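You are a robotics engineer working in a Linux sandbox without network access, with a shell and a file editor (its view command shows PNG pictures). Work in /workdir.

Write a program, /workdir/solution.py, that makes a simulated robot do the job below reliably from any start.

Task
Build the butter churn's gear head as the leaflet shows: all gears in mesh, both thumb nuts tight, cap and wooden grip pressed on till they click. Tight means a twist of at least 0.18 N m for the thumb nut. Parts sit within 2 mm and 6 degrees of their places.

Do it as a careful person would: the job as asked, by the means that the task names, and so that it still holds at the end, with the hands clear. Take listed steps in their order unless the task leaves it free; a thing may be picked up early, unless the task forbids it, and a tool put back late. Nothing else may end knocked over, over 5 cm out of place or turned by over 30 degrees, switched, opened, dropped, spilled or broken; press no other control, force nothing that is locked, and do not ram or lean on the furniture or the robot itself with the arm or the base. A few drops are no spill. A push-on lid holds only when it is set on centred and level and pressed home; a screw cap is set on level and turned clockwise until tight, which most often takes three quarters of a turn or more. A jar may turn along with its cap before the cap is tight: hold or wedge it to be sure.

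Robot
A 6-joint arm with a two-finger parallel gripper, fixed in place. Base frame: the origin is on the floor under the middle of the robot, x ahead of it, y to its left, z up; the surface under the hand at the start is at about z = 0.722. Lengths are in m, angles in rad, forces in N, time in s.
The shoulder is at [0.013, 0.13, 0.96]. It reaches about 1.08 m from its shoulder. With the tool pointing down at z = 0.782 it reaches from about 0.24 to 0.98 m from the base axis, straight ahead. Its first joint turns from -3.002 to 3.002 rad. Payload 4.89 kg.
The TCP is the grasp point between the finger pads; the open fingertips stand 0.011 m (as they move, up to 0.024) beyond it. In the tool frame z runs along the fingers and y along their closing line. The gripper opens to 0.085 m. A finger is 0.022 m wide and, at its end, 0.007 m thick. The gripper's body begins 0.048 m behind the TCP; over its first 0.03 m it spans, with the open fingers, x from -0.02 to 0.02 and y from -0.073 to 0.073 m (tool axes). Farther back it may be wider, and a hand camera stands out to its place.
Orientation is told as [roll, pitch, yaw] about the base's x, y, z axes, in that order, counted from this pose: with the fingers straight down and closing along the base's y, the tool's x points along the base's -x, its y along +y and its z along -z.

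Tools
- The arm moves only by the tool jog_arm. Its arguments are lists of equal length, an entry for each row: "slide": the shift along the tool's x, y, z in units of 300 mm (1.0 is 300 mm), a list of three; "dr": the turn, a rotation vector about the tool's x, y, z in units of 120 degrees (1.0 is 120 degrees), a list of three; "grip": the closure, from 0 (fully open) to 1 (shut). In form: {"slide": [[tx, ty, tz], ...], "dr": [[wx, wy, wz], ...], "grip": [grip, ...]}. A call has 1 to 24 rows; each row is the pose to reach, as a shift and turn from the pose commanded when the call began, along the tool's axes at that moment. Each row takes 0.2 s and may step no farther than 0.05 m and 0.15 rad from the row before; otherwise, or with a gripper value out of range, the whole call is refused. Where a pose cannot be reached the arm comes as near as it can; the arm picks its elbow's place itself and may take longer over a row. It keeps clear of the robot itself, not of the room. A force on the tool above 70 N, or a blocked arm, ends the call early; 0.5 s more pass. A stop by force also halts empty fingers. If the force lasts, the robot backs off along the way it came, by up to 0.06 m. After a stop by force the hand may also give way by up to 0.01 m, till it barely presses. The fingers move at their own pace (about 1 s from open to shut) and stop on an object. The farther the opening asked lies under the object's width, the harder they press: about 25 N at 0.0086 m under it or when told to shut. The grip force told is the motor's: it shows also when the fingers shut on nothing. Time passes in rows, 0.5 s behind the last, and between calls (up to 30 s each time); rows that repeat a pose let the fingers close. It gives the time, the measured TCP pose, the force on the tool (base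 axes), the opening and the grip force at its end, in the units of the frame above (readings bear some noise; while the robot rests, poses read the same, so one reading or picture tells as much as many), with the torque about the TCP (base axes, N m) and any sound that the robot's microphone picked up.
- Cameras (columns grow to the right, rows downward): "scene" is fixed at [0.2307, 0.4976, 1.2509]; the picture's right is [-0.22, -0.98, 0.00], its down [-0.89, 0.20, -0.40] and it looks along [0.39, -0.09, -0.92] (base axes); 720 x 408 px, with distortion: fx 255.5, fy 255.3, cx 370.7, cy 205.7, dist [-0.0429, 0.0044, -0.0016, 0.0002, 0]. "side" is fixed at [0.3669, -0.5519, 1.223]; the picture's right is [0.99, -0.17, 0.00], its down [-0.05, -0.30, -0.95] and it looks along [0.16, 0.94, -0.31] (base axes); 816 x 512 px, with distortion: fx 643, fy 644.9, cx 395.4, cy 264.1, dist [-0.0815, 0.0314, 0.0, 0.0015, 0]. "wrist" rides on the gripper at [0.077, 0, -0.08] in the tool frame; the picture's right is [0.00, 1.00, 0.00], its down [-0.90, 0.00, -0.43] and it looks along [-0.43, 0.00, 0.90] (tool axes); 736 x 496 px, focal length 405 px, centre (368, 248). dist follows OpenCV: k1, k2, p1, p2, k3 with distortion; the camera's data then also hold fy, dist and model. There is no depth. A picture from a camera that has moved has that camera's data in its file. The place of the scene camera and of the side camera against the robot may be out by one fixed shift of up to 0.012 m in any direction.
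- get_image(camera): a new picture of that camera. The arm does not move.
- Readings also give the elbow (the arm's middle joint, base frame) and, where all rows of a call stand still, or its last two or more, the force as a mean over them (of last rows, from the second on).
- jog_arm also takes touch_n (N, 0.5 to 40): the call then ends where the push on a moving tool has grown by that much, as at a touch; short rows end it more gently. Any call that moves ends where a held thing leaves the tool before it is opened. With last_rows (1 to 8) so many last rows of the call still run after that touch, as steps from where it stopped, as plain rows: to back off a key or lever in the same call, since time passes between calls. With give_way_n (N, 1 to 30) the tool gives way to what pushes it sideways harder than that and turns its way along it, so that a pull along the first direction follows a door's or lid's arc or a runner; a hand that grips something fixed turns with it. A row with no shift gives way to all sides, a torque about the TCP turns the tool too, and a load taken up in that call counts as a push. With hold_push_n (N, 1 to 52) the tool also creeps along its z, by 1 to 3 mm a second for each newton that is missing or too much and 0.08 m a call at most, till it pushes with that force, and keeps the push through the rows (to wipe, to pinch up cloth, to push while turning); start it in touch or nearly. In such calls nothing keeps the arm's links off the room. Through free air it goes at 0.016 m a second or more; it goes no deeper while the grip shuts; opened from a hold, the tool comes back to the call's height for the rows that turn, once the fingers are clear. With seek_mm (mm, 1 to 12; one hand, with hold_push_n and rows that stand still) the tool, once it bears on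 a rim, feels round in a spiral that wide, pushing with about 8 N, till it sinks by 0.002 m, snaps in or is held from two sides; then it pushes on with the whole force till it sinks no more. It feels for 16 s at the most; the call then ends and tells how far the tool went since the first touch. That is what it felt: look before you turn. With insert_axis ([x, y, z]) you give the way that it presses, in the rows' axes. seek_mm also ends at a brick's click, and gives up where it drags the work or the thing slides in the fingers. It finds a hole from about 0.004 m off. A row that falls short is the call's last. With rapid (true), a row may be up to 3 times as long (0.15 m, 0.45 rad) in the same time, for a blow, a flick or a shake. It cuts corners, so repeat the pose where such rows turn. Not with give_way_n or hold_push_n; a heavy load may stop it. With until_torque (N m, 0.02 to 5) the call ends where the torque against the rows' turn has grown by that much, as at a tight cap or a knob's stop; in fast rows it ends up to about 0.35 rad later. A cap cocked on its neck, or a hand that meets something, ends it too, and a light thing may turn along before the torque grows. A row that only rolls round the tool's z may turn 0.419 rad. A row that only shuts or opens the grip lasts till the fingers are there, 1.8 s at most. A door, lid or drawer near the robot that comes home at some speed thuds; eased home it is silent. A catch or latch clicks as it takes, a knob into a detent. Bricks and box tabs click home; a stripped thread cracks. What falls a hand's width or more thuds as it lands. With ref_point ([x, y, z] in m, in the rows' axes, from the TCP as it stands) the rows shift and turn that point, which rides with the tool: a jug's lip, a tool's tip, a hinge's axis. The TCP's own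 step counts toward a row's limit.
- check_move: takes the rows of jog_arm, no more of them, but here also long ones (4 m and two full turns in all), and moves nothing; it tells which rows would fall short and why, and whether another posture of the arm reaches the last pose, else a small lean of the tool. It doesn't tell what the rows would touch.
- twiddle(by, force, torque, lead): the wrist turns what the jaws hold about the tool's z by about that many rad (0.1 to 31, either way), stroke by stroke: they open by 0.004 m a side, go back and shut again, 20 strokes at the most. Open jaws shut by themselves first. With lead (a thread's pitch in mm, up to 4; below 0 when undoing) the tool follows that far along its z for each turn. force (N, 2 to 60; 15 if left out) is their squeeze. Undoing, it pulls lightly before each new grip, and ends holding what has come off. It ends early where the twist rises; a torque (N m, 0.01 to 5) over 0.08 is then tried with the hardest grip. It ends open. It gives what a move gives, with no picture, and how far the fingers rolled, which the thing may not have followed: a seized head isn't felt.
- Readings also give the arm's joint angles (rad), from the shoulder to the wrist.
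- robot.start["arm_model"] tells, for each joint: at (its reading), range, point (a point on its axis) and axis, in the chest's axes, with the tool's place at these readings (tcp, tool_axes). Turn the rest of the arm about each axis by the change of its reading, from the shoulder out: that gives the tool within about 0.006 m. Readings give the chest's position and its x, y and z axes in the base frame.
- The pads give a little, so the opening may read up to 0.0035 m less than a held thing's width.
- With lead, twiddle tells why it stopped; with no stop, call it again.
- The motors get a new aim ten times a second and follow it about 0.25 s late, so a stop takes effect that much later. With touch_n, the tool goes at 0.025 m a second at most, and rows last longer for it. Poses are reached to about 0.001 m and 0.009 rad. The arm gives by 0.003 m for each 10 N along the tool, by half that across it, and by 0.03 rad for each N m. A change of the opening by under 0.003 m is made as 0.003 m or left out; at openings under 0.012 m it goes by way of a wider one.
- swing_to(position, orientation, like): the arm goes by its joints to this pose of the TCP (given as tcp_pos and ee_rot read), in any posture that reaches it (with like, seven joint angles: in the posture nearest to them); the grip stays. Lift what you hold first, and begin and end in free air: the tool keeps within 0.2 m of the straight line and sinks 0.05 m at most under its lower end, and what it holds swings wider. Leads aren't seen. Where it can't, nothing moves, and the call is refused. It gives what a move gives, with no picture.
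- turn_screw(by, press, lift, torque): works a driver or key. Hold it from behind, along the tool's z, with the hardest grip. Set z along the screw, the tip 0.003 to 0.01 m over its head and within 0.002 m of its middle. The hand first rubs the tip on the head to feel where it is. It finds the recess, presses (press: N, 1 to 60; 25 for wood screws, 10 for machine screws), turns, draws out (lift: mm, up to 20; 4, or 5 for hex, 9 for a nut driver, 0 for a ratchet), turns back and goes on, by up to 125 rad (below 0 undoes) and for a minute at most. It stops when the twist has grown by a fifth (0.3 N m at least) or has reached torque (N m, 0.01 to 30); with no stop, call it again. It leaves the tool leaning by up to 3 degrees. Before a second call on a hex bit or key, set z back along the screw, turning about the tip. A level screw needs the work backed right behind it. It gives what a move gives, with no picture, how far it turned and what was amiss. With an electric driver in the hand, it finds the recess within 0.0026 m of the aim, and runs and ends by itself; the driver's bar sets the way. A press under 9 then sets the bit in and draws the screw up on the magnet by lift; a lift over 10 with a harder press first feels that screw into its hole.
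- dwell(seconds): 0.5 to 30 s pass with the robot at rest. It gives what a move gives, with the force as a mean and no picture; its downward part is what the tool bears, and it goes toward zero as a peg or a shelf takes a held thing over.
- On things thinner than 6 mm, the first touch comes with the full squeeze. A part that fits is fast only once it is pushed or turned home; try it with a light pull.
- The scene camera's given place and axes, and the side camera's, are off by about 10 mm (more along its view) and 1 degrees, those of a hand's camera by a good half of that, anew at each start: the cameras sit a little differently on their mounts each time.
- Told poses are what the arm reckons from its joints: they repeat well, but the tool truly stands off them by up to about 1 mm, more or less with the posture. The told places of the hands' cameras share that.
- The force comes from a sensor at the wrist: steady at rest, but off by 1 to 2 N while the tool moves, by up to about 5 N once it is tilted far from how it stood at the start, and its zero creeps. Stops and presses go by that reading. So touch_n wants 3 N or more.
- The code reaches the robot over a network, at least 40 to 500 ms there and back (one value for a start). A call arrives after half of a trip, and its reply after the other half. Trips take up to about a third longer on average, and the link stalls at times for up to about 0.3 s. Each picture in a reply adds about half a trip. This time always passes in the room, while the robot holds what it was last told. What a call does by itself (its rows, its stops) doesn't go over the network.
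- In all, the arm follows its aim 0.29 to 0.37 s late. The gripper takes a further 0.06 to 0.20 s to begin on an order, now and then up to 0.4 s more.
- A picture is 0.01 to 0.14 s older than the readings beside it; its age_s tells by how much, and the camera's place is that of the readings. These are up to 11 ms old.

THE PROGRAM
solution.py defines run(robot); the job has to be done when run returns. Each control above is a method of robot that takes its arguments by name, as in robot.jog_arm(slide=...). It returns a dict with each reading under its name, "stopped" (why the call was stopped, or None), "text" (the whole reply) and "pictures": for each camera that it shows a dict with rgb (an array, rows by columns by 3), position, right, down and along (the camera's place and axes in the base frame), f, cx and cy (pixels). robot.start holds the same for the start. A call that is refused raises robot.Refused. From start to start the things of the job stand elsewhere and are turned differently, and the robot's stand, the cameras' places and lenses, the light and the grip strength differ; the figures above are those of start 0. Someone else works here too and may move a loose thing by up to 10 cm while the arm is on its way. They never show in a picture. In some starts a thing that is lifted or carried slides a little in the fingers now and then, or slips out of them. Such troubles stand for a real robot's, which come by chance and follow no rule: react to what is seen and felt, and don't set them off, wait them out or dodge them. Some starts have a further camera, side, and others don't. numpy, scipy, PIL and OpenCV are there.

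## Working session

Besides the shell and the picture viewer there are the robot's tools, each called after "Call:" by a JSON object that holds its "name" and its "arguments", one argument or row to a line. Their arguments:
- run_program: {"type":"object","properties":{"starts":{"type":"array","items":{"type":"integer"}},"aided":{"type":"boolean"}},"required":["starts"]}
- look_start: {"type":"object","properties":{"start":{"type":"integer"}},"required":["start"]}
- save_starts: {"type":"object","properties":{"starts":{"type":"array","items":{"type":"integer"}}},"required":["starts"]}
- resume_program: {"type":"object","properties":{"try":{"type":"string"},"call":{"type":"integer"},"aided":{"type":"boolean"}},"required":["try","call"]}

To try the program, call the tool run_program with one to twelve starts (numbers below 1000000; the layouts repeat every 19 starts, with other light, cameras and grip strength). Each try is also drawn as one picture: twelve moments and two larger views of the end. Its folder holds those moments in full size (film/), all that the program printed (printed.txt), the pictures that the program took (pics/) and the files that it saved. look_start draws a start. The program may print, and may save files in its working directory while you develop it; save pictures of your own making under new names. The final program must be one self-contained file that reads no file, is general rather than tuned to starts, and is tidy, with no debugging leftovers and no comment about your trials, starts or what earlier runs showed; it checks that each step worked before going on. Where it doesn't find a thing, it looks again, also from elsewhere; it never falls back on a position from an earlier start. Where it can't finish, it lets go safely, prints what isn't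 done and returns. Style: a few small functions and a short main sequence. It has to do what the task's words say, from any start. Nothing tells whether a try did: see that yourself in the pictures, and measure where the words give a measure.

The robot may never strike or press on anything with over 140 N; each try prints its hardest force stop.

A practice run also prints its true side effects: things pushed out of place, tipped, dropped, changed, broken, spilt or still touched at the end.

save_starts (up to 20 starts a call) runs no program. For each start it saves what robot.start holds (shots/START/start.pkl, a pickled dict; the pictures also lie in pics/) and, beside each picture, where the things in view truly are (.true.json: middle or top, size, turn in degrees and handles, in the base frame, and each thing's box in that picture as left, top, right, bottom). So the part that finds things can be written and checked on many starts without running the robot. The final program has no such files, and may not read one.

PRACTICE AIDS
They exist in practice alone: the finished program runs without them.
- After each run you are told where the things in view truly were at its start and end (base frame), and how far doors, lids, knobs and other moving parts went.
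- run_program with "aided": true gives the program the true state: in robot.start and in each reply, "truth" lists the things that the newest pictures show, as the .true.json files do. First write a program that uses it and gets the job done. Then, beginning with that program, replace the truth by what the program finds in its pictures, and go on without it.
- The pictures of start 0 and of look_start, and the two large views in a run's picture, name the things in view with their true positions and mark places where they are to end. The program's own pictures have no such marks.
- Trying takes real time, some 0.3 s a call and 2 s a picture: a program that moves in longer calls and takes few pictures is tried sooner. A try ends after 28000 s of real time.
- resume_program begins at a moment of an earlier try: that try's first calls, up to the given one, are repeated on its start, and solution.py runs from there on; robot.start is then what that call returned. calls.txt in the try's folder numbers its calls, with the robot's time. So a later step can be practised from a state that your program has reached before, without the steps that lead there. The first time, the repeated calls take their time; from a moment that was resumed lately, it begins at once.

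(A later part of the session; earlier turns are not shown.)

```bash
cd /workdir; cat src/f_parts.py src/g_grasp.py src/c_vision.py
```

```text
# ---------------------------------------------------------------- finding the parts

def likeness(colours, kind):
    """How well colours suit the kind, from 0 to 1."""
    spread = np.array([0.4, 0.07, 0.07]) + 0.2 * np.linalg.norm(kind.colour[1:]) * np.array([0.8, 1, 1.2])
    misfit = (((colours - kind.colour) / spread) ** 2).sum(-1)
    if kind in (NUT, DOUBLE):
        misfit = np.minimum(misfit, (((colours - GLINT_OF_BRASS) / (0.5, 0.07, 0.15)) ** 2).sum(-1) + 0.5)
    return np.exp(-0.5 * misfit).astype(np.float32)


def has_colour(part, views):
    skin = 0.7 * apply(part.pose, part.kind.shape.skin) + 0.3 * part.middle
    colours = [np.median(view.sample(view.colours, view.project(skin)[None])[0], axis=0) for view in views]
    return likeness(np.array(colours), part.kind).max() > 0.1


def sure_support(kind):
    """The support at which such a part is surely there."""
    return 0.38 if kind.teeth else 0.62


def attitudes(kind, level):
    """The ways that a part may stand, or else lean, lie or stand on its head."""
    if kind.ways == 2:
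        rolls = (0,) if level else (-np.pi / 2, -0.4, 0.4, np.pi / 2, np.pi)
        return [spin(end + yaw) @ spin(roll, X) for end, yaw, roll in grid((0, np.pi), span(0.04 + 0.08 * (kind is CRANK), 0.03), rolls)]
    if level:
        return phases(kind)
    tilts = [(0.3, 8), (0.6, 10), (0.9, 12), (1.25, 16), (1.55, 20), (1.9, 16), (2.4, 10), (np.pi, 1)]
    return [spin(yaw) @ spin(tilt, Y) for tilt, count in tilts[:5 if kind in TUBES else None] for yaw in circle(count)]


def phases(kind):
    """Turns about the bore that show the teeth in every position."""
    return [spin(yaw) for yaw in (circle(28) / 4 if kind is DRIVE else circle(4) / kind.teeth if kind.teeth else [0])]


def polish(bench, part, views):
    """Fits the part's pose in full, and stands it level if it nearly is. Returns the support."""
    turning = 0.2 if part.kind.ways or part.kind.teeth else 1e-4
    slide(part, views, grid(span(2, 1), span(2, 1), span(2, 2)), phases(part.kind))
    refine([part], views, [[3, 3, 3, 0.2, 0.2, turning]], (3, 2, 2, 1.5))
    if part.kind.teeth and part.tilt > 0.05:
        slide(part, views, grid(*[span(0.7, 0.7)] * 3), [frame(axes=turn(lean)) for lean in grid(span(0.12, 0.04), span(0.12, 0.04), [0])])
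        slide(part, views, np.zeros((1, 3)), phases(part.kind))
        refine([part], views, [[3, 3, 3, 0.2, 0.2, turning]], (3, 2, 2, 1.5))
    level = bench.settle(Thing(part.kind, part.pose @ frame(axes=turn(swing(Z, part.pose[2, :3])))))
    if part.tilt < 0.15 and abs(level.pose[2, 3] - part.pose[2, 3]) < 4:
        refine([level], views, [[3, 3, 1, 0.005, 0.005, turning]], (2, 1.5))
        if support(level, views) > 0.94 * support(part, views):
            part.pose = level.pose
    return support(part, views)[0] * (not bench.buries(part))


def best_fit(bench, kind, spot, views, level):
    """The best backed pose of such a part near the spot, with its support."""
    reach = max(9, kind.size.max() / (8 if kind.ways == 2 else 3) * (kind.teeth == 0))
    flat = np.ptp(bench.floor(spot[:3, 3] + grid(span(24, 8), span(24, 8), [0]))) == 0
    shifts = grid(span(reach, 1.5), span(9 if kind.ways == 2 else reach, 1.5), [0] if flat else [-8, -4, 0]) @ spot[:3, :3].T
    trials = [bench.settle(Thing(kind, spot @ way @ frame(-kind.middle))) for way in attitudes(kind, level)]
    scores = [slide(trial, views, shifts) for trial in trials]
    fits = [(polish(bench, trials[k], views), trials[k]) for k in np.argsort(scores)[-(2 if level else 4):]]
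    return max(fits, key=lambda fit: fit[0])


def views_of(point, views, count=3):
    """The nearest views that show the point and its surroundings."""
    patch = point + grid((-12, 0, 12), (-12, 0, 12), [0])
    showing = [view for view in views if view.shows(view.project(patch)).mean() > 0.7]
    return sorted(showing, key=lambda view: np.linalg.norm(view.pose[:3, 3] - point))[:count]


def spots(bench, kind, views, points, busy):
    """Places whose look and size suit the kind, best first."""
    beyond_board = (abs(apply(inv(bench.board.pose), points)[..., :2]) - (470, 260)).max(2)
    if kind is BRIDGE:
        plan = np.minimum(top_view(views, [view.energy * (view.warmth() < 0.4) for view in views], points + 4 * Z), 0.45)
        return rectangles(-plan * (busy > 0) * (abs(beyond_board) > 16), points, (114, 14))
    plan = likeness(top_view(views, [view.colours for view in views], points), kind) * (busy > 0)
    plan += 0.5 * top_view(views, [likeness(view.colours, kind) for view in views], points)
    if kind is CRANK:
        return rectangles(plan * (busy > 0), points, (55, 10.5))
    if kind is GRIP:
        plan = cv2.GaussianBlur(plan, (0, 0), 3) * busy + 0.2 * plan * (busy > 0) * (beyond_board < -8)
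        return rectangles(plan, points, (15, 15), [0])
    return rectangles(plan * (busy + 0.15 * (busy > 0) * (kind is not PINION)), points, np.full(2, 0.42 * kind.size[0]), [0])


def identify(bench, kind, spot, views):
    """The part of that kind at the spot and how sure that is, 1 being quite sure; 0 if none is there."""
    sure = sure_support(kind)
    score, part = best_fit(bench, kind, spot, views, True)
    if score < sure or kind is GRIP or kind.ways != 2 and np.ptp(bench.floor(apply(part.pose, kind.shape.skin))) > 0:
        score, part = max((score, part), best_fit(bench, kind, spot, views, False), key=lambda fit: fit[0] - 0.02 * fit[1].tilt)
    if DEBUG is not None: DEBUG.append((kind.name,0,spot[:3,3],score,part,has_colour(part,views)))
    impossible = kind.teeth and 1 < part.tilt < 2 or any(map(part.overlaps, bench.all_parts()))
    return score / sure * (score > 0.72 * sure and has_colour(part, views) and not impossible), part


def search(bench, kind, count, views, points, busy):
    """Up to that many parts of the kind that the views show."""
    found = []
    for _, (contrast, spot) in zip(range(count + 4 + 12 // len(bench.missing())), spots(bench, kind, views, points, busy)):
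        near = views_of(spot[:3, 3], views)
        if sum(score > 1 for score, _ in found) >= count or contrast < 0.005:
            break
        score, part = identify(bench, kind, spot, near) if len(near) > 1 else (0, None)
        if score:
            same = [fit for fit in found if part.overlaps(fit[1])]
            found = [fit for fit in found if fit not in same] + [max([(score, part), *same], key=lambda fit: fit[0])]
    return [part for _, part in sorted(found, key=lambda fit: -fit[0])[:count]]


def scan(bench, views, centre, reach):
    """Adds the missing parts that the views show within reach of the centre."""
    points = level_grid(centre, reach, 2, TABLE + 20)
    points[..., 2] = np.maximum(points[..., 2], bench.floor(points) + 9)
    on_table = (abs(apply(inv(bench.board.pose), points)[..., :2] + (0, 150)) < (545, 295)).all(2)
    busy = top_view(views, [view.busyness() for view in views], points) * on_table
    for kind, count in Counter(bench.missing()).items():
        for view, thing in product(views, bench.all_parts()):
            view.ignore(thing)
        bench.parts += search(bench, kind, count, views, points, busy)


def recheck(bench, views):
    """Measures the known parts that the views show anew, and forgets those that are gone."""
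    for part in list(bench.parts):
        near = views_of(part.middle, views)
        if len(near) > 1:
            seen = Thing(part.kind, part.pose)
            if polish(bench, seen, near) > 0.8 * sure_support(part.kind) and has_colour(seen, near):
                part.pose = seen.pose
            else:
                bench.parts.remove(part)


def locate(bench, kind):
    """A loose part of the kind, with close pictures that show it where it lies now."""
    for _ in range(4):
        if not any(part.kind is kind for part in bench.parts):
            views = survey(bench)
            recheck(bench, views)
            scan(bench, views, apply(bench.board.pose, -110 * Y), 600)
        known = [part for part in bench.parts if part.kind is kind]
        if known:
            part = min(known, key=lambda part: np.linalg.norm(part.middle - bench.case.middle))
            bench.arm.set_opening(WIDE_OPEN)
            views = two_views(bench, part.middle)
            bench.parts.remove(part)
            recheck(bench, views)
            spot = frame(part.middle, turn(Z * heading_of(part.pose[:3, 0]) * (kind.ways == 2)))
            score, seen = identify(bench, kind, spot, views)
            if score:
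                bench.parts.append(seen)
            if bench.missing():
                scan(bench, views, part.middle, 160)
            if score:
                return seen, views
        bench.detour = next(bench.detours)
    raise Trouble(f"the {kind.name} is nowhere to be seen")


DEBUG=None
# ---------------------------------------------------------------- choosing a grasp

@cache
def holds(kind):
    """Ways to hold the kind, best first: a cost, the end, the lean, the shift aside and the fingertips' bite."""
    table = grid((0, np.pi)[:1 + (kind.ways == 2)], span(2.4, 0.1), span(9, 3), np.arange(17))
    _, lean, aside, bite = table.T[..., None]
    band = np.arange(*kind.band, 0.5) + 0.25 - np.mean(kind.band)
    on_pad = (abs(band * np.sin(lean) + aside) < 10) & (abs(band * np.cos(lean) + bite - 18) < 17.5)
    contact = 0.5 * on_pad.sum(1, keepdims=True)
    cost = abs(lean) + 0.15 * np.maximum(min(12, contact.max()) - contact, 0) + 0.06 * abs(aside) + 0.03 * abs(bite - 9)
    table = np.c_[cost, table][contact[:, 0] >= (3.5 if kind is BRIDGE else 4.5)]
    return table[np.argsort(table[:, 0])]


def open_hand(kind):
    """The room that the hand takes up as it grips or frees such a part."""
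    return hand_shape(round(kind.width + 3), 4)


def hold_pose(kind, end, lean, aside, bite):
    """The tool's pose in the part's frame."""
    centre = frame((kind.middle[0] * (kind is CRANK), 0, np.mean(kind.band)))
    return centre @ spin(end) @ spin(lean, Y) @ frame((aside, 0, finger_length(kind.width) - bite), DOWN)


def alike(part):
    """The poses that the part might as well have, since it is the same all round or at both ends."""
    kind, pose = part.kind, part.pose
    if kind.ways:
        return [pose @ spin(angle) for angle in circle(4 if kind is DRIVE else 1)]
    ends = [pose, pose @ frame(Z * kind.size[2]) @ spin(np.pi, Y)][:1 + (kind in TUBES)]
    return [end @ spin(heading_of(end[2, :3]) * (part.tilt > 0.05) + angle) for end in ends for angle in circle(24)]


def ranked(options, hold):
    """For the part's poses, each with a cost: the costs and poses of the tool, the most upright first."""
    tools = np.array([pose for _, pose in options]) @ hold
    tilts = np.arccos(np.clip(-tools[:, 2, 2], -1, 1))
    costs = np.array([cost for cost, _ in options]) + 2 * tilts ** 2
    return [(costs[k], tools[k]) for k in np.argsort(costs) if tilts[k] < 1.07]


def easiest(tools, hand, scene, limit=np.inf):
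    """Of the ranked poses the easiest that is clear, with its whole cost; None if none stays under the limit."""
    best = None
    for cost, tool in tools:
        cost += 0.15 * abs(posture(tool)[1]) if cost < limit else 0
        room = clearances([tool], hand, scene)[0] if cost < limit else 0
        cost += 0.3 * max(3 - room, 0)
        if room > 1 and cost < limit and in_easy_reach(tool, hand, scene):
            limit, best = cost, tool
    return limit, best


def in_easy_reach(tool, hand, scene):
    """Whether the hand can come in along its fingers and go straight up again."""
    return posture(tool)[0] < FULL_STRETCH - 4 and clearances([backed(tool, 60), frame(60 * Z) @ tool], hand, scene).min() > 1


def spares(kind, hold, hand):
    """Whether the open hand clears the part itself."""
    return min(hand.distance(apply(inv(hold), kind.shape.skin)).min(), kind.shape.distance(apply(hold, hand.corners)).min()) > 1


def plan(bench, part, goals, most_lean=np.pi):
    """The tool's poses for taking the part and for setting it at one of the goals; None if no hold suits both."""
    kind, starts = part.kind, [(0, pose) for pose in alike(part)]
    hand = open_hand(kind)
    here, there = bench.scene(part, part.middle), bench.scene(part, goals[0][1][:3, 3])
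    best, limit = None, np.inf
    for cost, *way in holds(kind)[abs(holds(kind)[:, 2]) <= most_lean]:
        if cost > limit:
            break
        hold = hold_pose(kind, *way)
        takings, settings = ranked(starts, hold), ranked(goals, hold)
        if takings and settings and cost + takings[0][0] + settings[0][0] < limit and spares(kind, hold, hand):
            taking, start = easiest(takings, hand, here, limit - cost - settings[0][0])
            setting, end = (0, None) if start is None else easiest(settings, hand, there, limit - cost - taking)
            if end is not None:
                best, limit = (start, end), cost + taking + setting - 0.25
    return best
# ---------------------------------------------------------------- pictures

class Camera:
    """The hand camera: its lens and its pose in the tool's frame."""

    def __init__(self, picture, tool):
        left, _, right = np.linalg.svd(np.c_[picture["right"], picture["down"], picture["along"]])
        self.pose = self.told = inv(tool) @ frame(1000 * np.array(picture["position"]), left @ right)
        self.focal, self.centre = picture["f"], np.array([picture["cx"], picture["cy"]])

    def pixels(self, points):
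        return points[..., :2] / np.maximum(points[..., 2:], 1) * self.focal + self.centre


class View:
    """A picture from the hand camera, prepared for finding edges."""

    def __init__(self, rgb, camera, tool, opening):
        self.rgb, self.camera, self.tool, self.opening = rgb, camera, tool, opening
        r, g, b = np.moveaxis(rgb.astype(np.float32), 2, 0)
        self.tones = cv2.GaussianBlur(np.dstack([(r + g + b) / 3, 0.8 * (r - g), 0.4 * (r + g) - 0.8 * b]), (0, 0), 0.7)
        gx, gy = (cv2.Sobel(self.tones, -1, k, 1 - k, scale=1 / 8) for k in (1, 0))
        xx, yy, xy = (gx * gx).sum(2), (gy * gy).sum(2), (gx * gy).sum(2)
        weight = 1 / (xx + yy + (0.03 * (self.tones[..., 0] + 30)) ** 2)
        self.grain = cv2.GaussianBlur(np.dstack([(xx - yy) * weight, 2 * xy * weight]), (0, 0), 0.6)
        self.energy = (xx + yy) * weight
        self.covered = np.pad(np.zeros(np.subtract(r.shape, 6), np.uint8), 3, constant_values=1)
        for corners in hand_shape(round(opening)).corners.reshape(-1, 8, 3)[:9]:
            self.covered |= self.mask(apply(tool, corners))
        self.ignored, self.grey = self.covered, np.full(3, 128.0)

    @property
    def pose(self):
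        return self.tool @ self.camera.pose

    def mask(self, corners):
        """The pixels that a convex body takes up."""
        seen, mask = apply(inv(self.pose), corners), np.zeros(self.rgb.shape[:2], np.uint8)
        if (seen[:, 2] > 20).any():
            hull = cv2.convexHull(self.camera.pixels(seen[seen[:, 2] > 20]).round().astype(np.int32))
            cv2.polylines(cv2.fillConvexPoly(mask, hull, 1), [hull], True, 1, 3)
        return mask

    def ignore(self, thing):
        """Keeps the thing's pixels out of searches for other things."""
        self.ignored = self.ignored | self.mask(apply(thing.pose_at(self.tool), thing.kind.shape.skin))
        return self

    def project(self, points):
        return self.camera.pixels(apply(inv(self.pose), points))

    def shows(self, pixels):
        return self.sample(self.covered, pixels.reshape(1, -1, 2))[0] == 0

    @cached_property
    def colours(self):
        """Logarithms of lightness, of red over green and of green over blue, all zero for the view's grey."""
        logs = np.log((self.rgb + 4.0) / (self.grey + 4))
        return (logs @ np.array([[1 / 3, 1, 0], [1 / 3, -1, 1], [1 / 3, 0, -1]])).astype(np.float32)

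    def warmth(self):
        """High on wood, near zero on grey and low on the blue case."""
        return self.colours[..., 1:].sum(2)

    def busyness(self):
        """High where edges of all directions meet, as on teeth and holes."""
        blurred = cv2.GaussianBlur(np.dstack([self.energy, self.grain]), (0, 0), 6)
        return blurred[..., 0] - np.hypot(blurred[..., 1], blurred[..., 2])

    def sample(self, image, pixels):
        return cv2.remap(image, pixels.astype(np.float32), None, cv2.INTER_LINEAR, borderMode=cv2.BORDER_REPLICATE)

    def edges(self, thing, others=()):
        """The thing's edge points that this view shows, with their pixels and normals."""
        pose, shape = thing.pose_at(self.tool), thing.kind.shape
        to_camera = inv(self.pose) @ pose
        eye = inv(to_camera)[:3, 3]
        points, tangents = shape.outline(eye)
        seen = apply(to_camera, points)
        pixels = self.camera.pixels(seen)
        way = self.camera.pixels(seen + 0.05 * tangents @ to_camera[:3, :3].T) - pixels
        keep = np.linalg.norm(way, axis=1) * seen[:, 2] > 0.0125 * self.camera.focal
        keep = np.flatnonzero(keep & (self.shows(pixels) | (thing.kind.name == "pads")))
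        keep = keep[~shape.hides(points[keep], eye)]
        for other in others:
            to_other = inv(other.pose_at(self.tool)) @ pose
            keep = keep[~other.kind.shape.hides(apply(to_other, points[keep]), apply(to_other, eye), 0.5)]
        return points[keep], pixels[keep], unit(way[keep, ::-1] * (-1, 1))

    def nearest_edge(self, pixels, normals, reach):
        """Offset along each normal of the likeliest edge in the picture, and its strength."""
        steps = span(np.ceil(reach) + 1.5, 0.5)
        line = pixels[:, None] + normals[:, None] * steps[:, None]
        tones = sum(self.sample(self.tones, line + k * normals[:, None, ::-1] * (1, -1)) for k in (-1.2, 0, 1.2)) / 3
        slope = np.linalg.norm(tones[:, 2:] - tones[:, :-2], axis=2)
        before, here, after = slope[:, :-2], slope[:, 1:-1], slope[:, 2:]
        strength = here / (here + 0.05 * (tones[:, 2:-2, 0] + 30)) * ((here >= before) & (here > after))
        best = np.arange(len(pixels)), np.argmax(strength * np.exp(-0.5 * (steps[2:-2] / reach) ** 2), axis=1)
        fine = (before - after)[best] / ((before - 2 * here + after)[best] - 1e-6)
        return steps[2:-2][best[1]] + 0.25 * np.clip(fine, -1, 1), strength[best]

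    def pulls(self, thing, reach, others):
        """For each edge point: how it moves with the thing and with the camera, its offset and strength."""
        points, pixels, normals = self.edges(thing, others)
        if not len(points):
            return np.zeros((0, 14))
        to_camera = inv(self.pose) @ thing.pose_at(self.tool)
        seen = apply(to_camera, points)
        rate = np.c_[normals, -(normals * seen[:, :2]).sum(1) / seen[:, 2]] * self.camera.focal / seen[:, 2:]
        own = rate @ to_camera[:3, :3]
        return np.column_stack([own, np.cross(points, own), -rate, -np.cross(seen, rate),
                                *self.nearest_edge(pixels, normals, reach)])


def level_grid(centre, reach, step, height):
    axis = span(reach, step)
    return (grid(axis, axis, [height]) + (*centre[:2], 0)).reshape(len(axis), -1, 3)


def top_view(views, images, points):
    """The mean of the views' images at the given points; zero where no view shows them."""
    total = count = 0
    for view, image in zip(views, images):
        pixels = view.project(points)
        shown = view.sample(view.ignored, pixels) == 0
        total, count = total + view.sample(image, pixels).T * shown.T, count + shown.T
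    return (total / np.maximum(count, 1)).T.astype(np.float32)


def rectangles(plan, points, half, yaws=span(np.pi / 2, 0.025)):
    """Yields the rectangles within which the plan is higher than round them, with that contrast, best first."""
    step = points[0, 1, 1] - points[0, 0, 1]
    cells, best, best_yaw = span(np.hypot(*half) + 5 * step, step), np.full(plan.shape, -1.0), np.zeros(plan.shape)
    for yaw in yaws:
        gap = (abs(grid(cells, cells) @ turn(Z * yaw)[:2, :2]) - half).max(1).reshape(len(cells), -1)
        inside, outside = abs(gap + 2.5 * step) <= 2.5 * step, abs(gap - 2.5 * step) < 2.5 * step
        score = cv2.filter2D(plan, -1, inside / inside.sum() - outside / outside.sum(), borderType=cv2.BORDER_CONSTANT)
        best_yaw[score > best], best = yaw, np.maximum(best, score)
    while True:
        peak = np.unravel_index(best.argmax(), best.shape)
        yield best[peak], frame(points[peak], turn(Z * best_yaw[peak]))
        best[np.linalg.norm(points - points[peak], axis=2) < max(16, 0.3 * half[0])] = -1


def support(thing, views, shifts=np.zeros((1, 3)), others=()):
    """How well the pictures' edges back the thing's outline after each shift (in its parent's axes)."""
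    total, count = np.zeros(len(shifts)), 0
    for view in views:
        points, _, normals = view.edges(thing, others)
        if not len(points):
            continue
        doubled = (normals @ (1, 1j)) ** 2
        rarity = 1 / (3.2 + 4 * (doubled * doubled.mean().conj()).real + (doubled ** 2 * (doubled ** 2).mean().conj()).real)
        doubled *= rarity / rarity.mean()    # all directions count alike, so that one long edge proves little
        to_camera, count = inv(view.camera.pose if thing.held else view.pose), count + len(points)
        for k in range(0, len(shifts), 2000):
            seen = apply(to_camera @ thing.pose, points) + (shifts[k:k + 2000] @ to_camera[:3, :3].T)[:, None]
            grain = view.sample(view.grain, view.camera.pixels(seen.astype(np.float32)))
            total[k:k + 2000] += grain[..., 0] @ doubled.real + grain[..., 1] @ doubled.imag
    return total / max(count, 30, 0.1 * len(views) * len(thing.kind.shape.points))


def refine(things, views, doubts, reaches=(4, 3, 2, 1.5, 1.5), others=(), camera_doubt=None, priors=None):
    """Moves the things, and with camera_doubt the camera too, till their outlines lie on the pictures' edges."""
    camera, priors = views[0].camera, priors or [thing.pose for thing in things]
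    stiffness = np.concatenate([*doubts, camera_doubt or [1e-6] * 6]) ** -2.0
    for reach in reaches:
        pulls = [np.vstack([view.pulls(thing, reach, others) for view in views]) for thing in things]
        table = np.vstack(pulls)
        rates = np.c_[block_diag(*(p[:, :6] for p in pulls)), table[:, 6:12]]
        drift = [between(prior, thing.pose) for prior, thing in zip(priors, things)]
        drift = np.concatenate([*drift, between(camera.told, camera.pose) * bool(camera_doubt)])
        step = np.zeros(len(drift))
        for _ in range(4):
            weight = (table[:, 13] / (1 + ((table[:, 12] - rates @ step) / (0.3 * reach)) ** 2)) ** 2
            step = np.linalg.solve(rates.T @ (rates * weight[:, None]) + np.diag(stiffness),
                                   rates.T @ (weight * table[:, 12]) - stiffness * drift)
        for thing, part in zip(things, step.reshape(-1, 6)):
            thing.pose = nudge(thing.pose, part)
        if camera_doubt:
            camera.pose = nudge(camera.pose, step[-6:])


def slide(thing, views, shifts, turns=(np.eye(4),), others=()):
    """Moves the thing to the best backed of the given shifts and turns, and returns that support."""
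    trials = [Thing(thing.kind, thing.pose @ change, thing.held) for change in turns]
    scores = np.array([support(trial, views, shifts, others) for trial in trials])
    best_turn, best_shift = np.unravel_index(scores.argmax(), scores.shape)
    thing.pose = frame(shifts[best_shift]) @ trials[best_turn].pose
    return scores.max()
```

```bash
cd /workdir; cat src/b_shapes.py; cat dev/hooks.py
```

```text
# ---------------------------------------------------------------- shapes

class Shape:
    """A body of cones and boxes that stand along z, with the edges that a camera can see."""

    def __init__(self, pitch=2.0):
        self.pitch, self.cones, self.boxes, self.flanks = pitch, [], [], []
        self.points = self.tangents = self.skin = np.zeros((0, 3))

    def spread(self, length, least=2):
        count = max(least, round(length / self.pitch))
        return (np.arange(count) + 0.5) / count

    def edge(self, points, tangents):
        self.points = np.vstack([self.points, points])
        self.tangents = np.vstack([self.tangents, np.broadcast_to(tangents, points.shape)])
        return self

    def line(self, a, b):
        way = np.subtract(b, a)
        return self.edge(a + np.outer(self.spread(np.linalg.norm(way)), way), unit(way))

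    def ring(self, z, r, x=0.0):
        a = 2 * np.pi * self.spread(2 * np.pi * r, 14)
        return self.edge(np.c_[x + r * np.cos(a), r * np.sin(a), z + 0 * a],
                         np.c_[-np.sin(a), np.cos(a), 0 * a])

    def square(self, z, half):
        corners = [(half, half, z), (-half, half, z), (-half, -half, z), (half, -half, z)]
        for k in range(4):
            self.line(corners[k - 1], corners[k])
        return self

    def gear(self, teeth):
        """Adds a wheel with pointed teeth."""
        root, tip = 1.25 * teeth - 3.1, 1.25 * teeth + 2.4
        for angle, side, z in grid(circle(teeth), (-1, 1), (1.5, 6.5)):
            self.line(*apply(spin(angle), np.array([(root + 0.4, 2.2 * side, z), (tip, 0.9 * side, z)])))
        return self.block((0, root), (8, root)).block((2, tip + 0.2), (6, tip + 0.2)).ring(8, root).ring(0, root).ring(0, BORE)

    def lathe(self, *profile, x=0.0, rings=True, flanks=True):
        """Adds a turned body, given as pairs of height and radius."""
        for (z0, r0), (z1, r1) in zip(profile, profile[1:]):
            self.cones.append((x, z0, r0, z1, r1))
            if flanks:
                self.flanks.append(self.cones[-1])
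            k, a = grid(np.linspace(0, 1, int((z1 - z0) / 5) + 2), circle(int(1.5 * r0) + 4)).T
            r = r0 + (r1 - r0) * k
            self.skin = np.vstack([self.skin, np.c_[x + r * np.cos(a), r * np.sin(a), z0 + (z1 - z0) * k]])
        for z, r in profile if rings else ():
            self.ring(z, r, x)
        return self

    def block(self, *profile, x=0.0):
        """Adds a turned body that has no clear outline."""
        return self.lathe(*profile, x=x, rings=False, flanks=False)

    def box(self, low, high, edges=True):
        low, high = np.minimum(low, high), np.maximum(low, high)
        self.boxes.append(((low + high) / 2, (high - low) / 2))
        cells = grid(*(np.linspace(a, b, int((b - a) / 8) + 2) for a, b in zip(low, high)))
        self.skin = np.vstack([self.skin, cells[((cells == low) | (cells == high)).any(1)]])
        for corner in grid(*zip(low, high)) if edges else ():
            for k in np.flatnonzero(corner == low):
                self.line(corner, np.where(np.arange(3) == k, high, corner))
        return self

    @cached_property
    def corners(self):
        return np.vstack([middle + half * grid(*[(-1, 1)] * 3) for middle, half in self.boxes])

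    def outline(self, eye):
        """Points and tangents of the edges and of the round flanks as seen from the eye."""
        points, tangents = [self.points], [self.tangents]
        for x, z0, r0, z1, r1 in self.flanks:
            slope, k = (r1 - r0) / (z1 - z0), self.spread(z1 - z0, 1)
            cosine = (r0 + slope * (eye[2] - z0)) / max(np.hypot(eye[0] - x, eye[1]), 1e-6)
            for side in (-1, 1) if abs(cosine) < 1 else ():
                a, r = np.arctan2(eye[1], eye[0] - x) + side * np.arccos(cosine), r0 + (r1 - r0) * k
                points.append(np.c_[x + r * np.cos(a), r * np.sin(a), z0 + (z1 - z0) * k])
                tangents.append(np.tile(unit(np.r_[slope * np.cos(a), slope * np.sin(a), 1]), (len(k), 1)))
        return np.vstack(points), np.vstack(tangents)

    def distance(self, points):
        """Roughly how far each point is from the body; below zero inside it."""
        x, y, z = np.moveaxis(points.astype(np.float32), -1, 0)
        gap = np.full(x.shape, 1e3, np.float32)
        for cx, z0, r0, z1, r1 in self.cones:
            radial = np.hypot(x - cx, y) - r0 - (r1 - r0) * np.clip((z - z0) / (z1 - z0), 0, 1)
            gap = np.minimum(gap, np.maximum(radial, np.maximum(z0 - z, z - z1)))
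        for (cx, cy, cz), (hx, hy, hz) in self.boxes:
            gap = np.minimum(gap, np.maximum(np.maximum(abs(x - cx) - hx, abs(y - cy) - hy), abs(z - cz) - hz))
        return gap

    def hides(self, points, eye, margin=-0.02):
        """Which of the points the body hides from the eye."""
        middle, reach = (self.skin.min(0) + self.skin.max(0)) / 2, np.linalg.norm(np.ptp(self.skin, axis=0)) / 2
        way = unit(eye - points)
        steps = np.maximum(((middle - points) * way).sum(1) - reach, 0)[:, None] + np.r_[0.6, 1.5, 3:min(2 * reach, 200):2.5]
        return (self.distance(points[:, None] + way[:, None] * steps[..., None]) < margin).any(1)


class Group(Shape):
    """Several things taken as one body."""

    def __init__(self, things):
        self.members = [(thing.kind.shape, thing.pose, inv(thing.pose)) for thing in things]
        self.boxes = things[0].kind.shape.boxes
        self.points = np.vstack([apply(pose, shape.points) for shape, pose, _ in self.members])
        self.skin = np.vstack([apply(pose, shape.skin) for shape, pose, _ in self.members])

    def outline(self, eye):
        outlines = [(pose, *shape.outline(apply(back, eye))) for shape, pose, back in self.members]
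        return (np.vstack([apply(pose, points) for pose, points, _ in outlines]),
                np.vstack([tangents @ pose[:3, :3].T for pose, _, tangents in outlines]))

    def distance(self, points):
        return np.min([shape.distance(apply(back, points)) for shape, _, back in self.members], axis=0)


def finger_length(opening):
    """How far the fingertips stand beyond the TCP."""
    return np.sqrt(57.15 ** 2 - (opening / 2 - 5) ** 2) - 32.1


@cache
def hand_shape(opening, play=0):
    """The gripper with its camera, in the tool's frame; each finger may move outwards by the play."""
    hand, tip, inner, y = Shape(), finger_length(opening), opening / 2, opening / 2 + play
    for s in (-1, 1):
        hand.box((-11, s * inner, tip - 38), (11, s * (y + 7), tip), False)
        hand.box((-8, s * inner, tip - 45), (8, s * (y + 14), tip - 6), False)
        hand.box((-14, s * inner, -48), (14, s * (y + 18), tip - 34), False)
        hand.box((-14, s * inner, -48), (14, s * min(y + 36, 73), tip - 44), False)
    hand.box((-20, -73, -80), (20, 73, -48), False)
    hand.box((-58, -25, -108), (104, 25, -68), False)
    return hand.block((-240, 42), (-78, 42))


def pad_shape(opening):
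    """The light side faces of the finger pads, which the camera always sees."""
    pads, tip = Shape(), finger_length(opening)
    for s in (-1, 1):
        inner, outer = s * (opening / 2 + 1.75), s * (opening / 2 + 6.85)
        corners = [(11, inner, tip - 36.9), (11, inner, tip - 2.3), (11, outer, tip - 2.3), (11, outer, tip - 36.9)]
        for k in range(4):
            pads.line(corners[k - 1], corners[k])
    return pads.box((0, 0, 0), (1, 1, 1), False)


PLATE = 21.0
STUD_A, AXLE, PIN_3, PIN_4, PIN_5, STUD_B = -104.9, -52.9, -2.5, 40.3, 70.6, 104.9
PIN_TOPS = {STUD_A: 71.5, AXLE: 99.2, PIN_3: 51.5, PIN_4: 51.5, PIN_5: 51.5, STUD_B: 71.5}
CRANK_ARM = 82.0
GRIP_ON_CRANK = frame((CRANK_ARM, 0, 11.7))


def case_shape():
    case = Shape().box((-125, -52, 0), (125, 52, PLATE), False)
    for x, top in PIN_TOPS.items():
        case.lathe((PLATE, 3), (top - 1, 3), x=x).block((top - 1, 3), (top, 2), x=x)
    return case


def board_shape():
    """The work board with its pegs and the two blocks that the bridge lies on."""
    board = Shape(6).box((-470, -260, 0), (470, 260, 9))
    for x in (223, 353):
        board.box((x - 6, -83, 9), (x + 6, -37, 21), False)
    for x, y in (-232, -72), (187, -132), (242, -132), (302, -132), (362, -132):
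        board.box((x - 3, y - 3, 9), (x + 3, y + 3, 19), False)
    board.skin = np.vstack([board.points, board.skin[board.skin[:, 2] > 9]])
    return board


def tube(radius, height):
    return Shape().lathe((0, radius), (height, radius)).ring(height, BORE).ring(0, BORE)


@dataclass(eq=False)
class Kind:
    name: str
    shape: Shape
    width: float = 0      # across the place where it is gripped
    band: tuple = ()      # the heights between which the pads may bear
    colour: tuple = ()    # as View.colours tells it
    ways: int = 0         # in how many turns it can be gripped; 0 for any
    teeth: int = 0

    @cached_property
    def size(self):
        return np.ptp(self.shape.skin, axis=0)

    @cached_property
    def middle(self):
        return self.shape.skin.min(0) + self.size / 2


BOARD = Kind("work board", board_shape())
LEAFLET = Kind("leaflet", Shape().box((-213, 0, 0), (213, 8, 302), False))
LEAFLET_ON_BOARD = frame((0, 64, 9)) @ spin(-0.47, X)
BRIDGE_ON_BOARD = frame((290, -60, 21))
CASE = Kind("gear case", case_shape())
BUSH = Kind("wide bush", tube(11, 11), 22, (0, 11), (-0.2, -0.65, 0.6))
COLLAR = Kind("collar", tube(8, 14), 16, (0, 14), (0.45, -0.03, 0.03))
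PILLAR = Kind("pillar", tube(9, 32), 18, (0, 32), (-1.25, 0.02, 0))
PINION = Kind("pinion", Shape().gear(12).lathe((8, 9), (17, 9)).ring(17, BORE), 18, (8, 17), (-0.2, 0.03, 0.05), teeth=12)
DOUBLE = Kind("double gear", Shape().gear(22).block((8, 17.4), (22, 17.4)).lathe((22, 10), (31, 10)).ring(31, BORE),
              20, (22, 31), (-0.9, 0.4, 1.15), teeth=22)
DRIVE = Kind("drive gear", Shape().gear(28).lathe((8, 11.3), (44.5, 11.3)).box((-7.3, -7.3, 44.5), (7.3, 7.3, 57))
             .square(57, 3.7), 14.6, (44, 57), (-0.75, 1.3, 0.2), 4, 28)
SQUARE = Kind("drive gear's square", Shape(1).box((-7.3, -7.3, 44.5), (7.3, 7.3, 57)).square(57, 3.7))
BRIDGE = Kind("bridge", Shape(3).box((-119, -19, 0), (119, 19, 6)).ring(6, 3.5, STUD_A).ring(6, 3.5, STUD_B)
              .ring(6, 12.1, AXLE), 38, (0, 6), (0.25, 0.03, 0.05), 2)
NUT = Kind("thumb nut", Shape().lathe((0, 6.7), (5, 6.7)).lathe((5, 13.5), (14, 13.5)).ring(14, BORE).ring(0, BORE),
           27, (5, 14), (-0.7, 0.32, 1.03))
CRANK = Kind("crank", Shape().lathe((0, 16), (12, 16)).square(12, 7.8).box((12, -8.5, 0), (74, 8.5, 10.5))
             .lathe((0, 11.7), (11.7, 11.7), x=CRANK_ARM).lathe((11.7, 4), (35, 4), x=CRANK_ARM),
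             17, (0, 10.5), (-0.85, 0.07, 0.04), 2)
CAP = Kind("axle cap", Shape().lathe((0, 11), (12.5, 11)).lathe((12.5, 11), (17, 5), rings=False).ring(0, BORE),
           22, (0, 12.5), (0.15, 0.08, 0.95))
GRIP = Kind("wooden grip", Shape().lathe((0, 10.8), (25, 10.7), (35.5, 13.3), (45.5, 13.4), (52, 7), rings=False)
            .ring(0, 10.8).ring(0, 4.4).ring(45.5, 13.4).ring(52, 7), 26.8, (35.5, 45.5), (0, 0.33, 0.54))
GLINT_OF_BRASS = (0.2, 0, 0.38)
TUBES = BUSH, COLLAR, PILLAR
KIT = [DRIVE, DOUBLE, CRANK, GRIP, BUSH, CAP, NUT, NUT, COLLAR, COLLAR, BRIDGE, PINION, PINION, PILLAR, PILLAR]


@dataclass(eq=False)
class Thing:
    kind: Kind
    pose: np.ndarray
    held: bool = False    # then the pose counts from the tool

    def pose_at(self, tool):
        return tool @ self.pose if self.held else self.pose

    @property
    def middle(self):
        return apply(self.pose, self.kind.middle)

    def moved(self, change):
        return Thing(self.kind, change @ self.pose)

    def overlaps(self, other):
        return other.kind.shape.distance(apply(inv(other.pose), self.middle[None])).min() < 3

    @property
    def tilt(self):
        return angle_between(self.pose[:3, 2], Z)


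# ======== dev hooks
import pickle as _pk, time as _time
np.set_printoptions(precision=2,suppress=True,linewidth=200)
SHOTS=[]; STATE={}
_look=Arm.look
def _look2(self):
    reply=self.robot.get_image(camera="wrist"); STATE['truth']=reply.get('truth'); STATE['calls']=STATE.get('calls',0)+1
    v=View(reply["pictures"]["wrist"]["rgb"], self.camera, self.pose, self.opening)
    SHOTS.append(dict(rgb=cv2.imencode('.png',v.rgb)[1],tool=v.tool,opening=v.opening,cam=self.camera.pose.copy(),told=self.camera.told,truth=reply.get('truth'),t=self.reply['time'],tag=STATE.get('tag')))
    return v
Arm.look=_look2
def save_shots(): _pk.dump(SHOTS,open('shots.pkl','wb'))
def tell(arm,label):
    r=arm.reply; print('%6.1f'%r['time'],label,'p',arm.pose[:3,3],'F',arm.force,'M',np.array(r['moment']),'w %.1f'%arm.opening,'g',r['grasp_force'],'|',(r['stopped'] or '')[:60],{k:v for k,v in r.items() if k not in ('stopped','text','time','tcp_pos','ee_rot','ft_force','moment','gripper_width','grasp_force','joint angles','elbow',"joints allow a turn about the tool's z of",'pictures','truth','chest position','chest axes') and not k.startswith('stopped in')} or '')
KINDS={k.name:k for k in (CASE,BUSH,COLLAR,PILLAR,PINION,DOUBLE,DRIVE,BRIDGE,NUT,CRANK,CAP,GRIP)}
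def true_things(start):
    import glob,json
    th={}
    for f in glob.glob(f'/workdir/shots/{start%19}/pics/*.true.json'):
        for t in json.load(open(f))['things']: th[(t['name'],tuple(t['centre']))]=t
    return [from_truth(th[k]) for k in sorted(th)]
def from_truth(t):
    k=KINDS[t['name']]; R=turn(Z*np.radians(t['yaw']))
    if t['tilt']>3: R=(R@turn(-Y*np.radians(t['tilt'])) if t['tilt']>60 else turn(unit(np.array([1.,-1,0]))*np.radians(t['tilt']))@R)
    mid=(k.shape.skin.min(0)+k.shape.skin.max(0))/2
    return Thing(k,frame(1000*np.array(t['centre'])-R@mid,R))
```

```bash
cd /workdir; dev/lg 028_start107 '===== crank' 1 110
```

```text
1363.6 ===== crank -52.9 call 426 shot 115 cpu 122
1375.2 case [-0.12 -0.41 0.61 -0.08 0.06 -0.08] s 0.56 ERR [0.2 0. 0.5] truetilt 1 yaw 54
1375.2 inspect NONE s 0.07 shot 117
1375.2 remedy fit call 431
1397.2 located crank [467.5 814.5 749.2] tilt 0.1 yaw 147 ERR [0.5 0.5 0.2] truetilt 0 yaw 148 s 0.57 shot 119
1397.2 plan [0, 1] tip [38.85 0. 0.25]
1413.1 reached [-0.14 0.3 0.13 -0.01 0.05 -0.08] crank [467.5 814.2 749.3] tilt 0.2 yaw 147 ERR [0.5 0.2 0.3] truetilt 0 yaw 148
1417.7 took w 16.0 F [-0.3 0.1 -1.6]
1423.9 hold [0.29 0.35 -0.43 -0.12 -0.32 -0.25] s 0.62/0.62 crank [602.9 430. 891.2] tilt 1.4 yaw 48 ERR [-0.1 -0. 0.2] truetilt 1 yaw 48 shot 121
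1423.9 case [-0.25 0.17 -0.06 0. 0.04 0.12] s 0.67 ERR [-0. -0.1 0.4] truetilt 1 yaw 54
1427.5 hold [0.04 -0. -0.11 -0.01 -0.07 -0. ] s 0.60/0.60 crank [603.1 430.1 855.1] tilt 1.4 yaw 48 ERR [0.1 0.1 0.1] truetilt 1 yaw 48 shot 122
1427.5 case [-0.04 0.02 0.15 -0. -0.07 -0.03] s 0.63 ERR [-0.1 -0.1 0.6] truetilt 1 yaw 54
1435.4 hold [0.07 0.01 -0.12 0. -0.05 -0.01] s 0.65/0.65 crank [603.2 430.7 824.8] tilt 1.5 yaw 48 ERR [0.2 -0.3 -0.2] truetilt 1 yaw 48 shot 123
1438.2 STOP call 454 row 5: touch p [603.2 430.3 832.1] F [-0.7 0.2 0.9] w 16.0
1440.3 let go F [-1. 0.4 1. ] p [604.6 431.7 829.8]
1455.8 case [0.57 -0.19 -0.3 0.02 -0.03 -0.04] s 0.62 ERR [0.4 0.2 0.3] truetilt 1 yaw 54
1455.8 inspect [-0.04 -0.39 0.34 0.09 4.98 -5.97] crank [604.7 431.5 820.8] tilt 3.7 yaw 48 ERR [0.7 -0.5 -0.2] truetilt 4 yaw 48 s 0.59 shot 125
1455.8 remedy true_up call 462
1455.8 TRUE_UP
1455.8 plan [4, 4] tip [38.85 -0. -3.75]
1479.1 reached [0.04 -0.12 -0.12 0.04 0.12 0.27] crank [604.7 431.5 820.6] tilt 3.8 yaw 49 ERR [0.7 -0.5 -0.4] truetilt 4 yaw 48
1492.2 let go F [-0.3 2.3 4.3] p [601.9 434.4 824. ]
1508.7 case [-0.37 0.17 0.2 0.06 0.06 -0.03] s 0.56 ERR [0.1 0. 0.5] truetilt 1 yaw 54
1508.7 inspect [-0.2 -0.71 0.01 -0.15 4.86 -0.56] crank [601.7 433.3 820.8] tilt 3.7 yaw 54 ERR [0.7 -0.7 -0.2] truetilt 4 yaw 53 s 0.56 shot 128
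1508.7 ===== wooden grip 29.1 call 479 shot 128 cpu 155
1527.5 located wooden grip [684.9 653.2 744.2] tilt 86.2 yaw -55 ERR [0.9 0.2 0.2] truetilt 86 yaw -155 s 0.73 shot 130
1527.5 plan [29, 54] tip [5.89 -0.01 36.72]
1545.5 reached [0.32 0.19 0.06 0.04 -0.04 0. ] wooden grip [685.1 653.2 743.9] tilt 86.2 yaw -55 ERR [1.1 0.2 -0.1] truetilt 86 yaw -155
1549.7 took w 26.5 F [0.6 0. -1.3]
1557.0 hold [-0.55 0.3 -0.24 0.15 -0.24 -0. ] s 0.81/0.79 wooden grip [628.9 473.5 906.2] tilt 3.6 yaw 39 ERR [-0.1 0.5 0.2] truetilt 4 yaw -115 shot 132
1557.0 case [0.06 0.46 -0.06 -0.04 0. -0.12] s 0.49 ERR [-0.3 0.3 0.4] truetilt 1 yaw 54
1560.0 hold [-0.09 -0.16 0.05 0.1 -0.01 0. ] s 0.84/0.84 wooden grip [628.3 471.5 870.2] tilt 3.9 yaw 39 ERR [0.3 -0.5 0.2] truetilt 4 yaw -115 shot 133
1560.0 case [-0.04 -0.11 -0.14 0.04 -0.01 0.09] s 0.64 ERR [-0.2 0.2 0.3] truetilt 1 yaw 54
1567.7 let go F [1.5 3.4 3.9] p [617.1 463.4 863.9]
1583.3 case [0.05 -0.27 -0.16 -0.05 0.07 0.02] s 0.60 ERR [0.1 0.2 0.1] truetilt 1 yaw 54
1583.3 inspect [-0.48 -0.13 2.11 0.18 0.01 -0. ] wooden grip [627.2 470.2 838.8] tilt 5.0 yaw 54 ERR [0.2 0.2 0.8] truetilt 5 yaw -114 s 0.76 shot 135
1583.3 remedy press call 506
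1598.4 STOP call 509 row 14: touch p [629.7 474.7 887.1] F [-0.6 0. 1.3] w 0.0
1609.4 STOP call 513 HEARD snap p [632. 476.7 878.8] F [5.3 8.3 34.7] w 0.0
1624.4 case [-0.24 0.16 -0.29 0.05 -0.1 -0.05] s 0.55 ERR [0.8 -0. -0.2] truetilt 1 yaw 54
1624.4 inspect [0. 0. 0. 0. 0. 0.] wooden grip [627.8 470.5 834.4] tilt 7.3 yaw 54 ERR [0.8 0.5 -1.6] truetilt 6 yaw -114 s 0.76 shot 137
1624.4 ===== crank -52.9 call 519 shot 137 cpu 168
1624.4 TRUE_UP
1624.4 plan [7, 7] tip [38.85 0. -3.75]
1642.7 reached [0.13 -0.14 -0.2 0.02 -0.2 0.12] crank [601.3 433.8 819.8] tilt 7.1 yaw 54 ERR [0.3 -0.2 -1.2] truetilt 6 yaw 54
1652.6 STOP call 528 row 5: touch p [599.9 432.4 826.4] F [0. 0.6 -0.5] w 16.0
1654.4 let go F [-0.9 -0.5 -0.4] p [601.3 432.9 824.5]
1655.7 STOP call 530 row 1: the force on the tool passed its limit at 70 N (the readings are from after the st p [610.5 430.6 832.3] F [-0.2 -0.6 -0.4] w 38.2
1669.1 TROUBLE in measure_case the case is not where it was call 536 shot 140
1687.1 REFIND case [16.61 9.21 1.26 0.01 0.21 -35.36] s [-0.03 0.04 0.37] ERR [1.1 -0.1 1.4] truetilt 1 yaw 19 shot 142
1709.4 case [-0.08 0.35 -0.93 0.05 -0.04 0.02] s 0.38 ERR [1. 0.2 0.5] truetilt 1 yaw 19
1709.4 inspect NONE s 0.11 shot 144
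1709.4 remedy fit call 546
1776.5 survey shot 156
1776.5 scan missing ['crank'] -> ['crank']
1854.9 survey shot 168
1854.9 scan missing ['crank'] -> ['crank']
1934.4 survey shot 180
1934.4 scan missing ['crank'] -> ['crank']
2012.7 survey shot 192
2012.7 scan missing ['crank'] -> ['crank']
2012.7 TROUBLE in locate the crank is nowhere to be seen call 665 shot 192
2054.8 REFIND case [0. 0. 0. 0. 0. 0.] s [0.42 0.45 0.45] ERR [1. 0.2 0.5] truetilt 1 yaw 19 shot 194
2078.1 case [0.25 0.2 -0.31 -0.01 -0.06 -0.09] s 0.50 ERR [1.1 0.5 0.2] truetilt 1 yaw 19
2078.1 inspect NONE s 0.08 shot 196
2078.1 remedy fit call 676
2137.0 survey shot 208
2137.0 scan missing ['crank'] -> ['crank']
2215.1 survey shot 220
2215.1 scan missing ['crank'] -> ['crank']
2293.4 survey shot 232
2293.4 scan missing ['crank'] -> ['crank']
2372.7 survey shot 244
2372.7 scan missing ['crank'] -> ['crank']
2372.7 TROUBLE in locate the crank is nowhere to be seen call 794 shot 244
2416.2 REFIND case [-0.24 -0.38 1.47 -0.12 0.02 -0.01] s [0.45 0.49 0.49] ERR [0.9 0.1 1.6] truetilt 1 yaw 19 shot 246
2437.2 case [0.19 -0.12 -1.15 -0.03 -0.08 0.01] s 0.52 ERR [1.1 0.1 0.5] truetilt 1 yaw 19
2437.2 inspect NONE s 0.11 shot 248
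2437.2 remedy fit call 805
2493.1 survey shot 260
2493.1 scan missing ['crank'] -> ['crank']
2574.1 survey shot 272
2574.1 scan missing ['crank'] -> ['crank']
2655.7 survey shot 284
2655.7 scan missing ['crank'] -> ['crank']
2733.3 survey shot 296
2733.3 scan missing ['crank'] -> ['crank']
2733.3 TROUBLE in locate the crank is nowhere to be seen call 924 shot 296
2776.5 REFIND case [0. 0. 0. 0. 0. 0.] s [0.43 0.46 0.46] ERR [1.1 0.1 0.5] truetilt 1 yaw 19 shot 298
2799.2 case [0.01 0.43 -0.27 0.09 0.05 -0.02] s 0.49 ERR [1.1 0.4 0.2] truetilt 1 yaw 19
2799.2 inspect NONE s 0.12 shot 300
2799.2 remedy fit call 936
2860.8 survey shot 312
2860.8 scan missing ['crank'] -> ['crank']
2941.0 survey shot 324
2941.0 scan missing ['crank'] -> ['crank']
3022.3 survey shot 336
3022.3 scan missing ['crank'] -> ['crank']
3103.3 survey shot 348
3103.3 scan missing ['crank'] -> ['crank']
3103.3 TROUBLE in locate the crank is nowhere to be seen call 1059 shot 348
3136.5 end real 4617 cpu 1062
```

```bash
cd /workdir; ls runs/028_start107 | head -30; ls runs/028_start107/film; sed -n 520,534p runs/028_start107/calls.txt | cut -c1-400; cat dev/sh.py; ./py dev/sh.py 028_start107 0.7 135 136 137 138 139 140
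```

```text
calls.txt
film
film.png
log.txt
pics
printed.txt
shots.pkl
solution.py
state_102.pkl
state_130.pkl
state_158.pkl
state_195.pkl
state_22.pkl
state_222.pkl
state_253.pkl
state_281.pkl
state_307.pkl
state_336.pkl
state_379.pkl
state_426.pkl
state_479.pkl
state_519.pkl
state_75.pkl
00_0s.png
01_65s.png
02_158s.png
03_260s.png
04_415s.png
05_638s.png
06_1005s.png
07_1335s.png
08_1643s.png
09_2045s.png
10_2533s.png
11_3137s.png
520 1633.6 s jog_arm
521 1635.8 s jog_arm
522 1636.3 s get_image
523 1638.5 s jog_arm
524 1640.0 s jog_arm
525 1642.7 s jog_arm
526 1644.6 s jog_arm
527 1650.6 s jog_arm
528 1652.6 s jog_arm
529 1654.4 s jog_arm
530 1655.7 s jog_arm
531 1658.0 s jog_arm
532 1660.3 s jog_arm
533 1663.5 s jog_arm
534 1663.9 s get_image
# dev/sh.py RUN scale shot...   (shot numbers as in the log, 1-based)
import lib
from lib import *
import sys
S=shots(sys.argv[1]); k=float(sys.argv[2]); n=[int(a) for a in sys.argv[3:]]
sheet([small(gam(cv2.imdecode(S[i-1]['rgb'],1),.8),k) for i in n],max(1,int(2.05/k)),'/workdir/pics/t.png',n)
```

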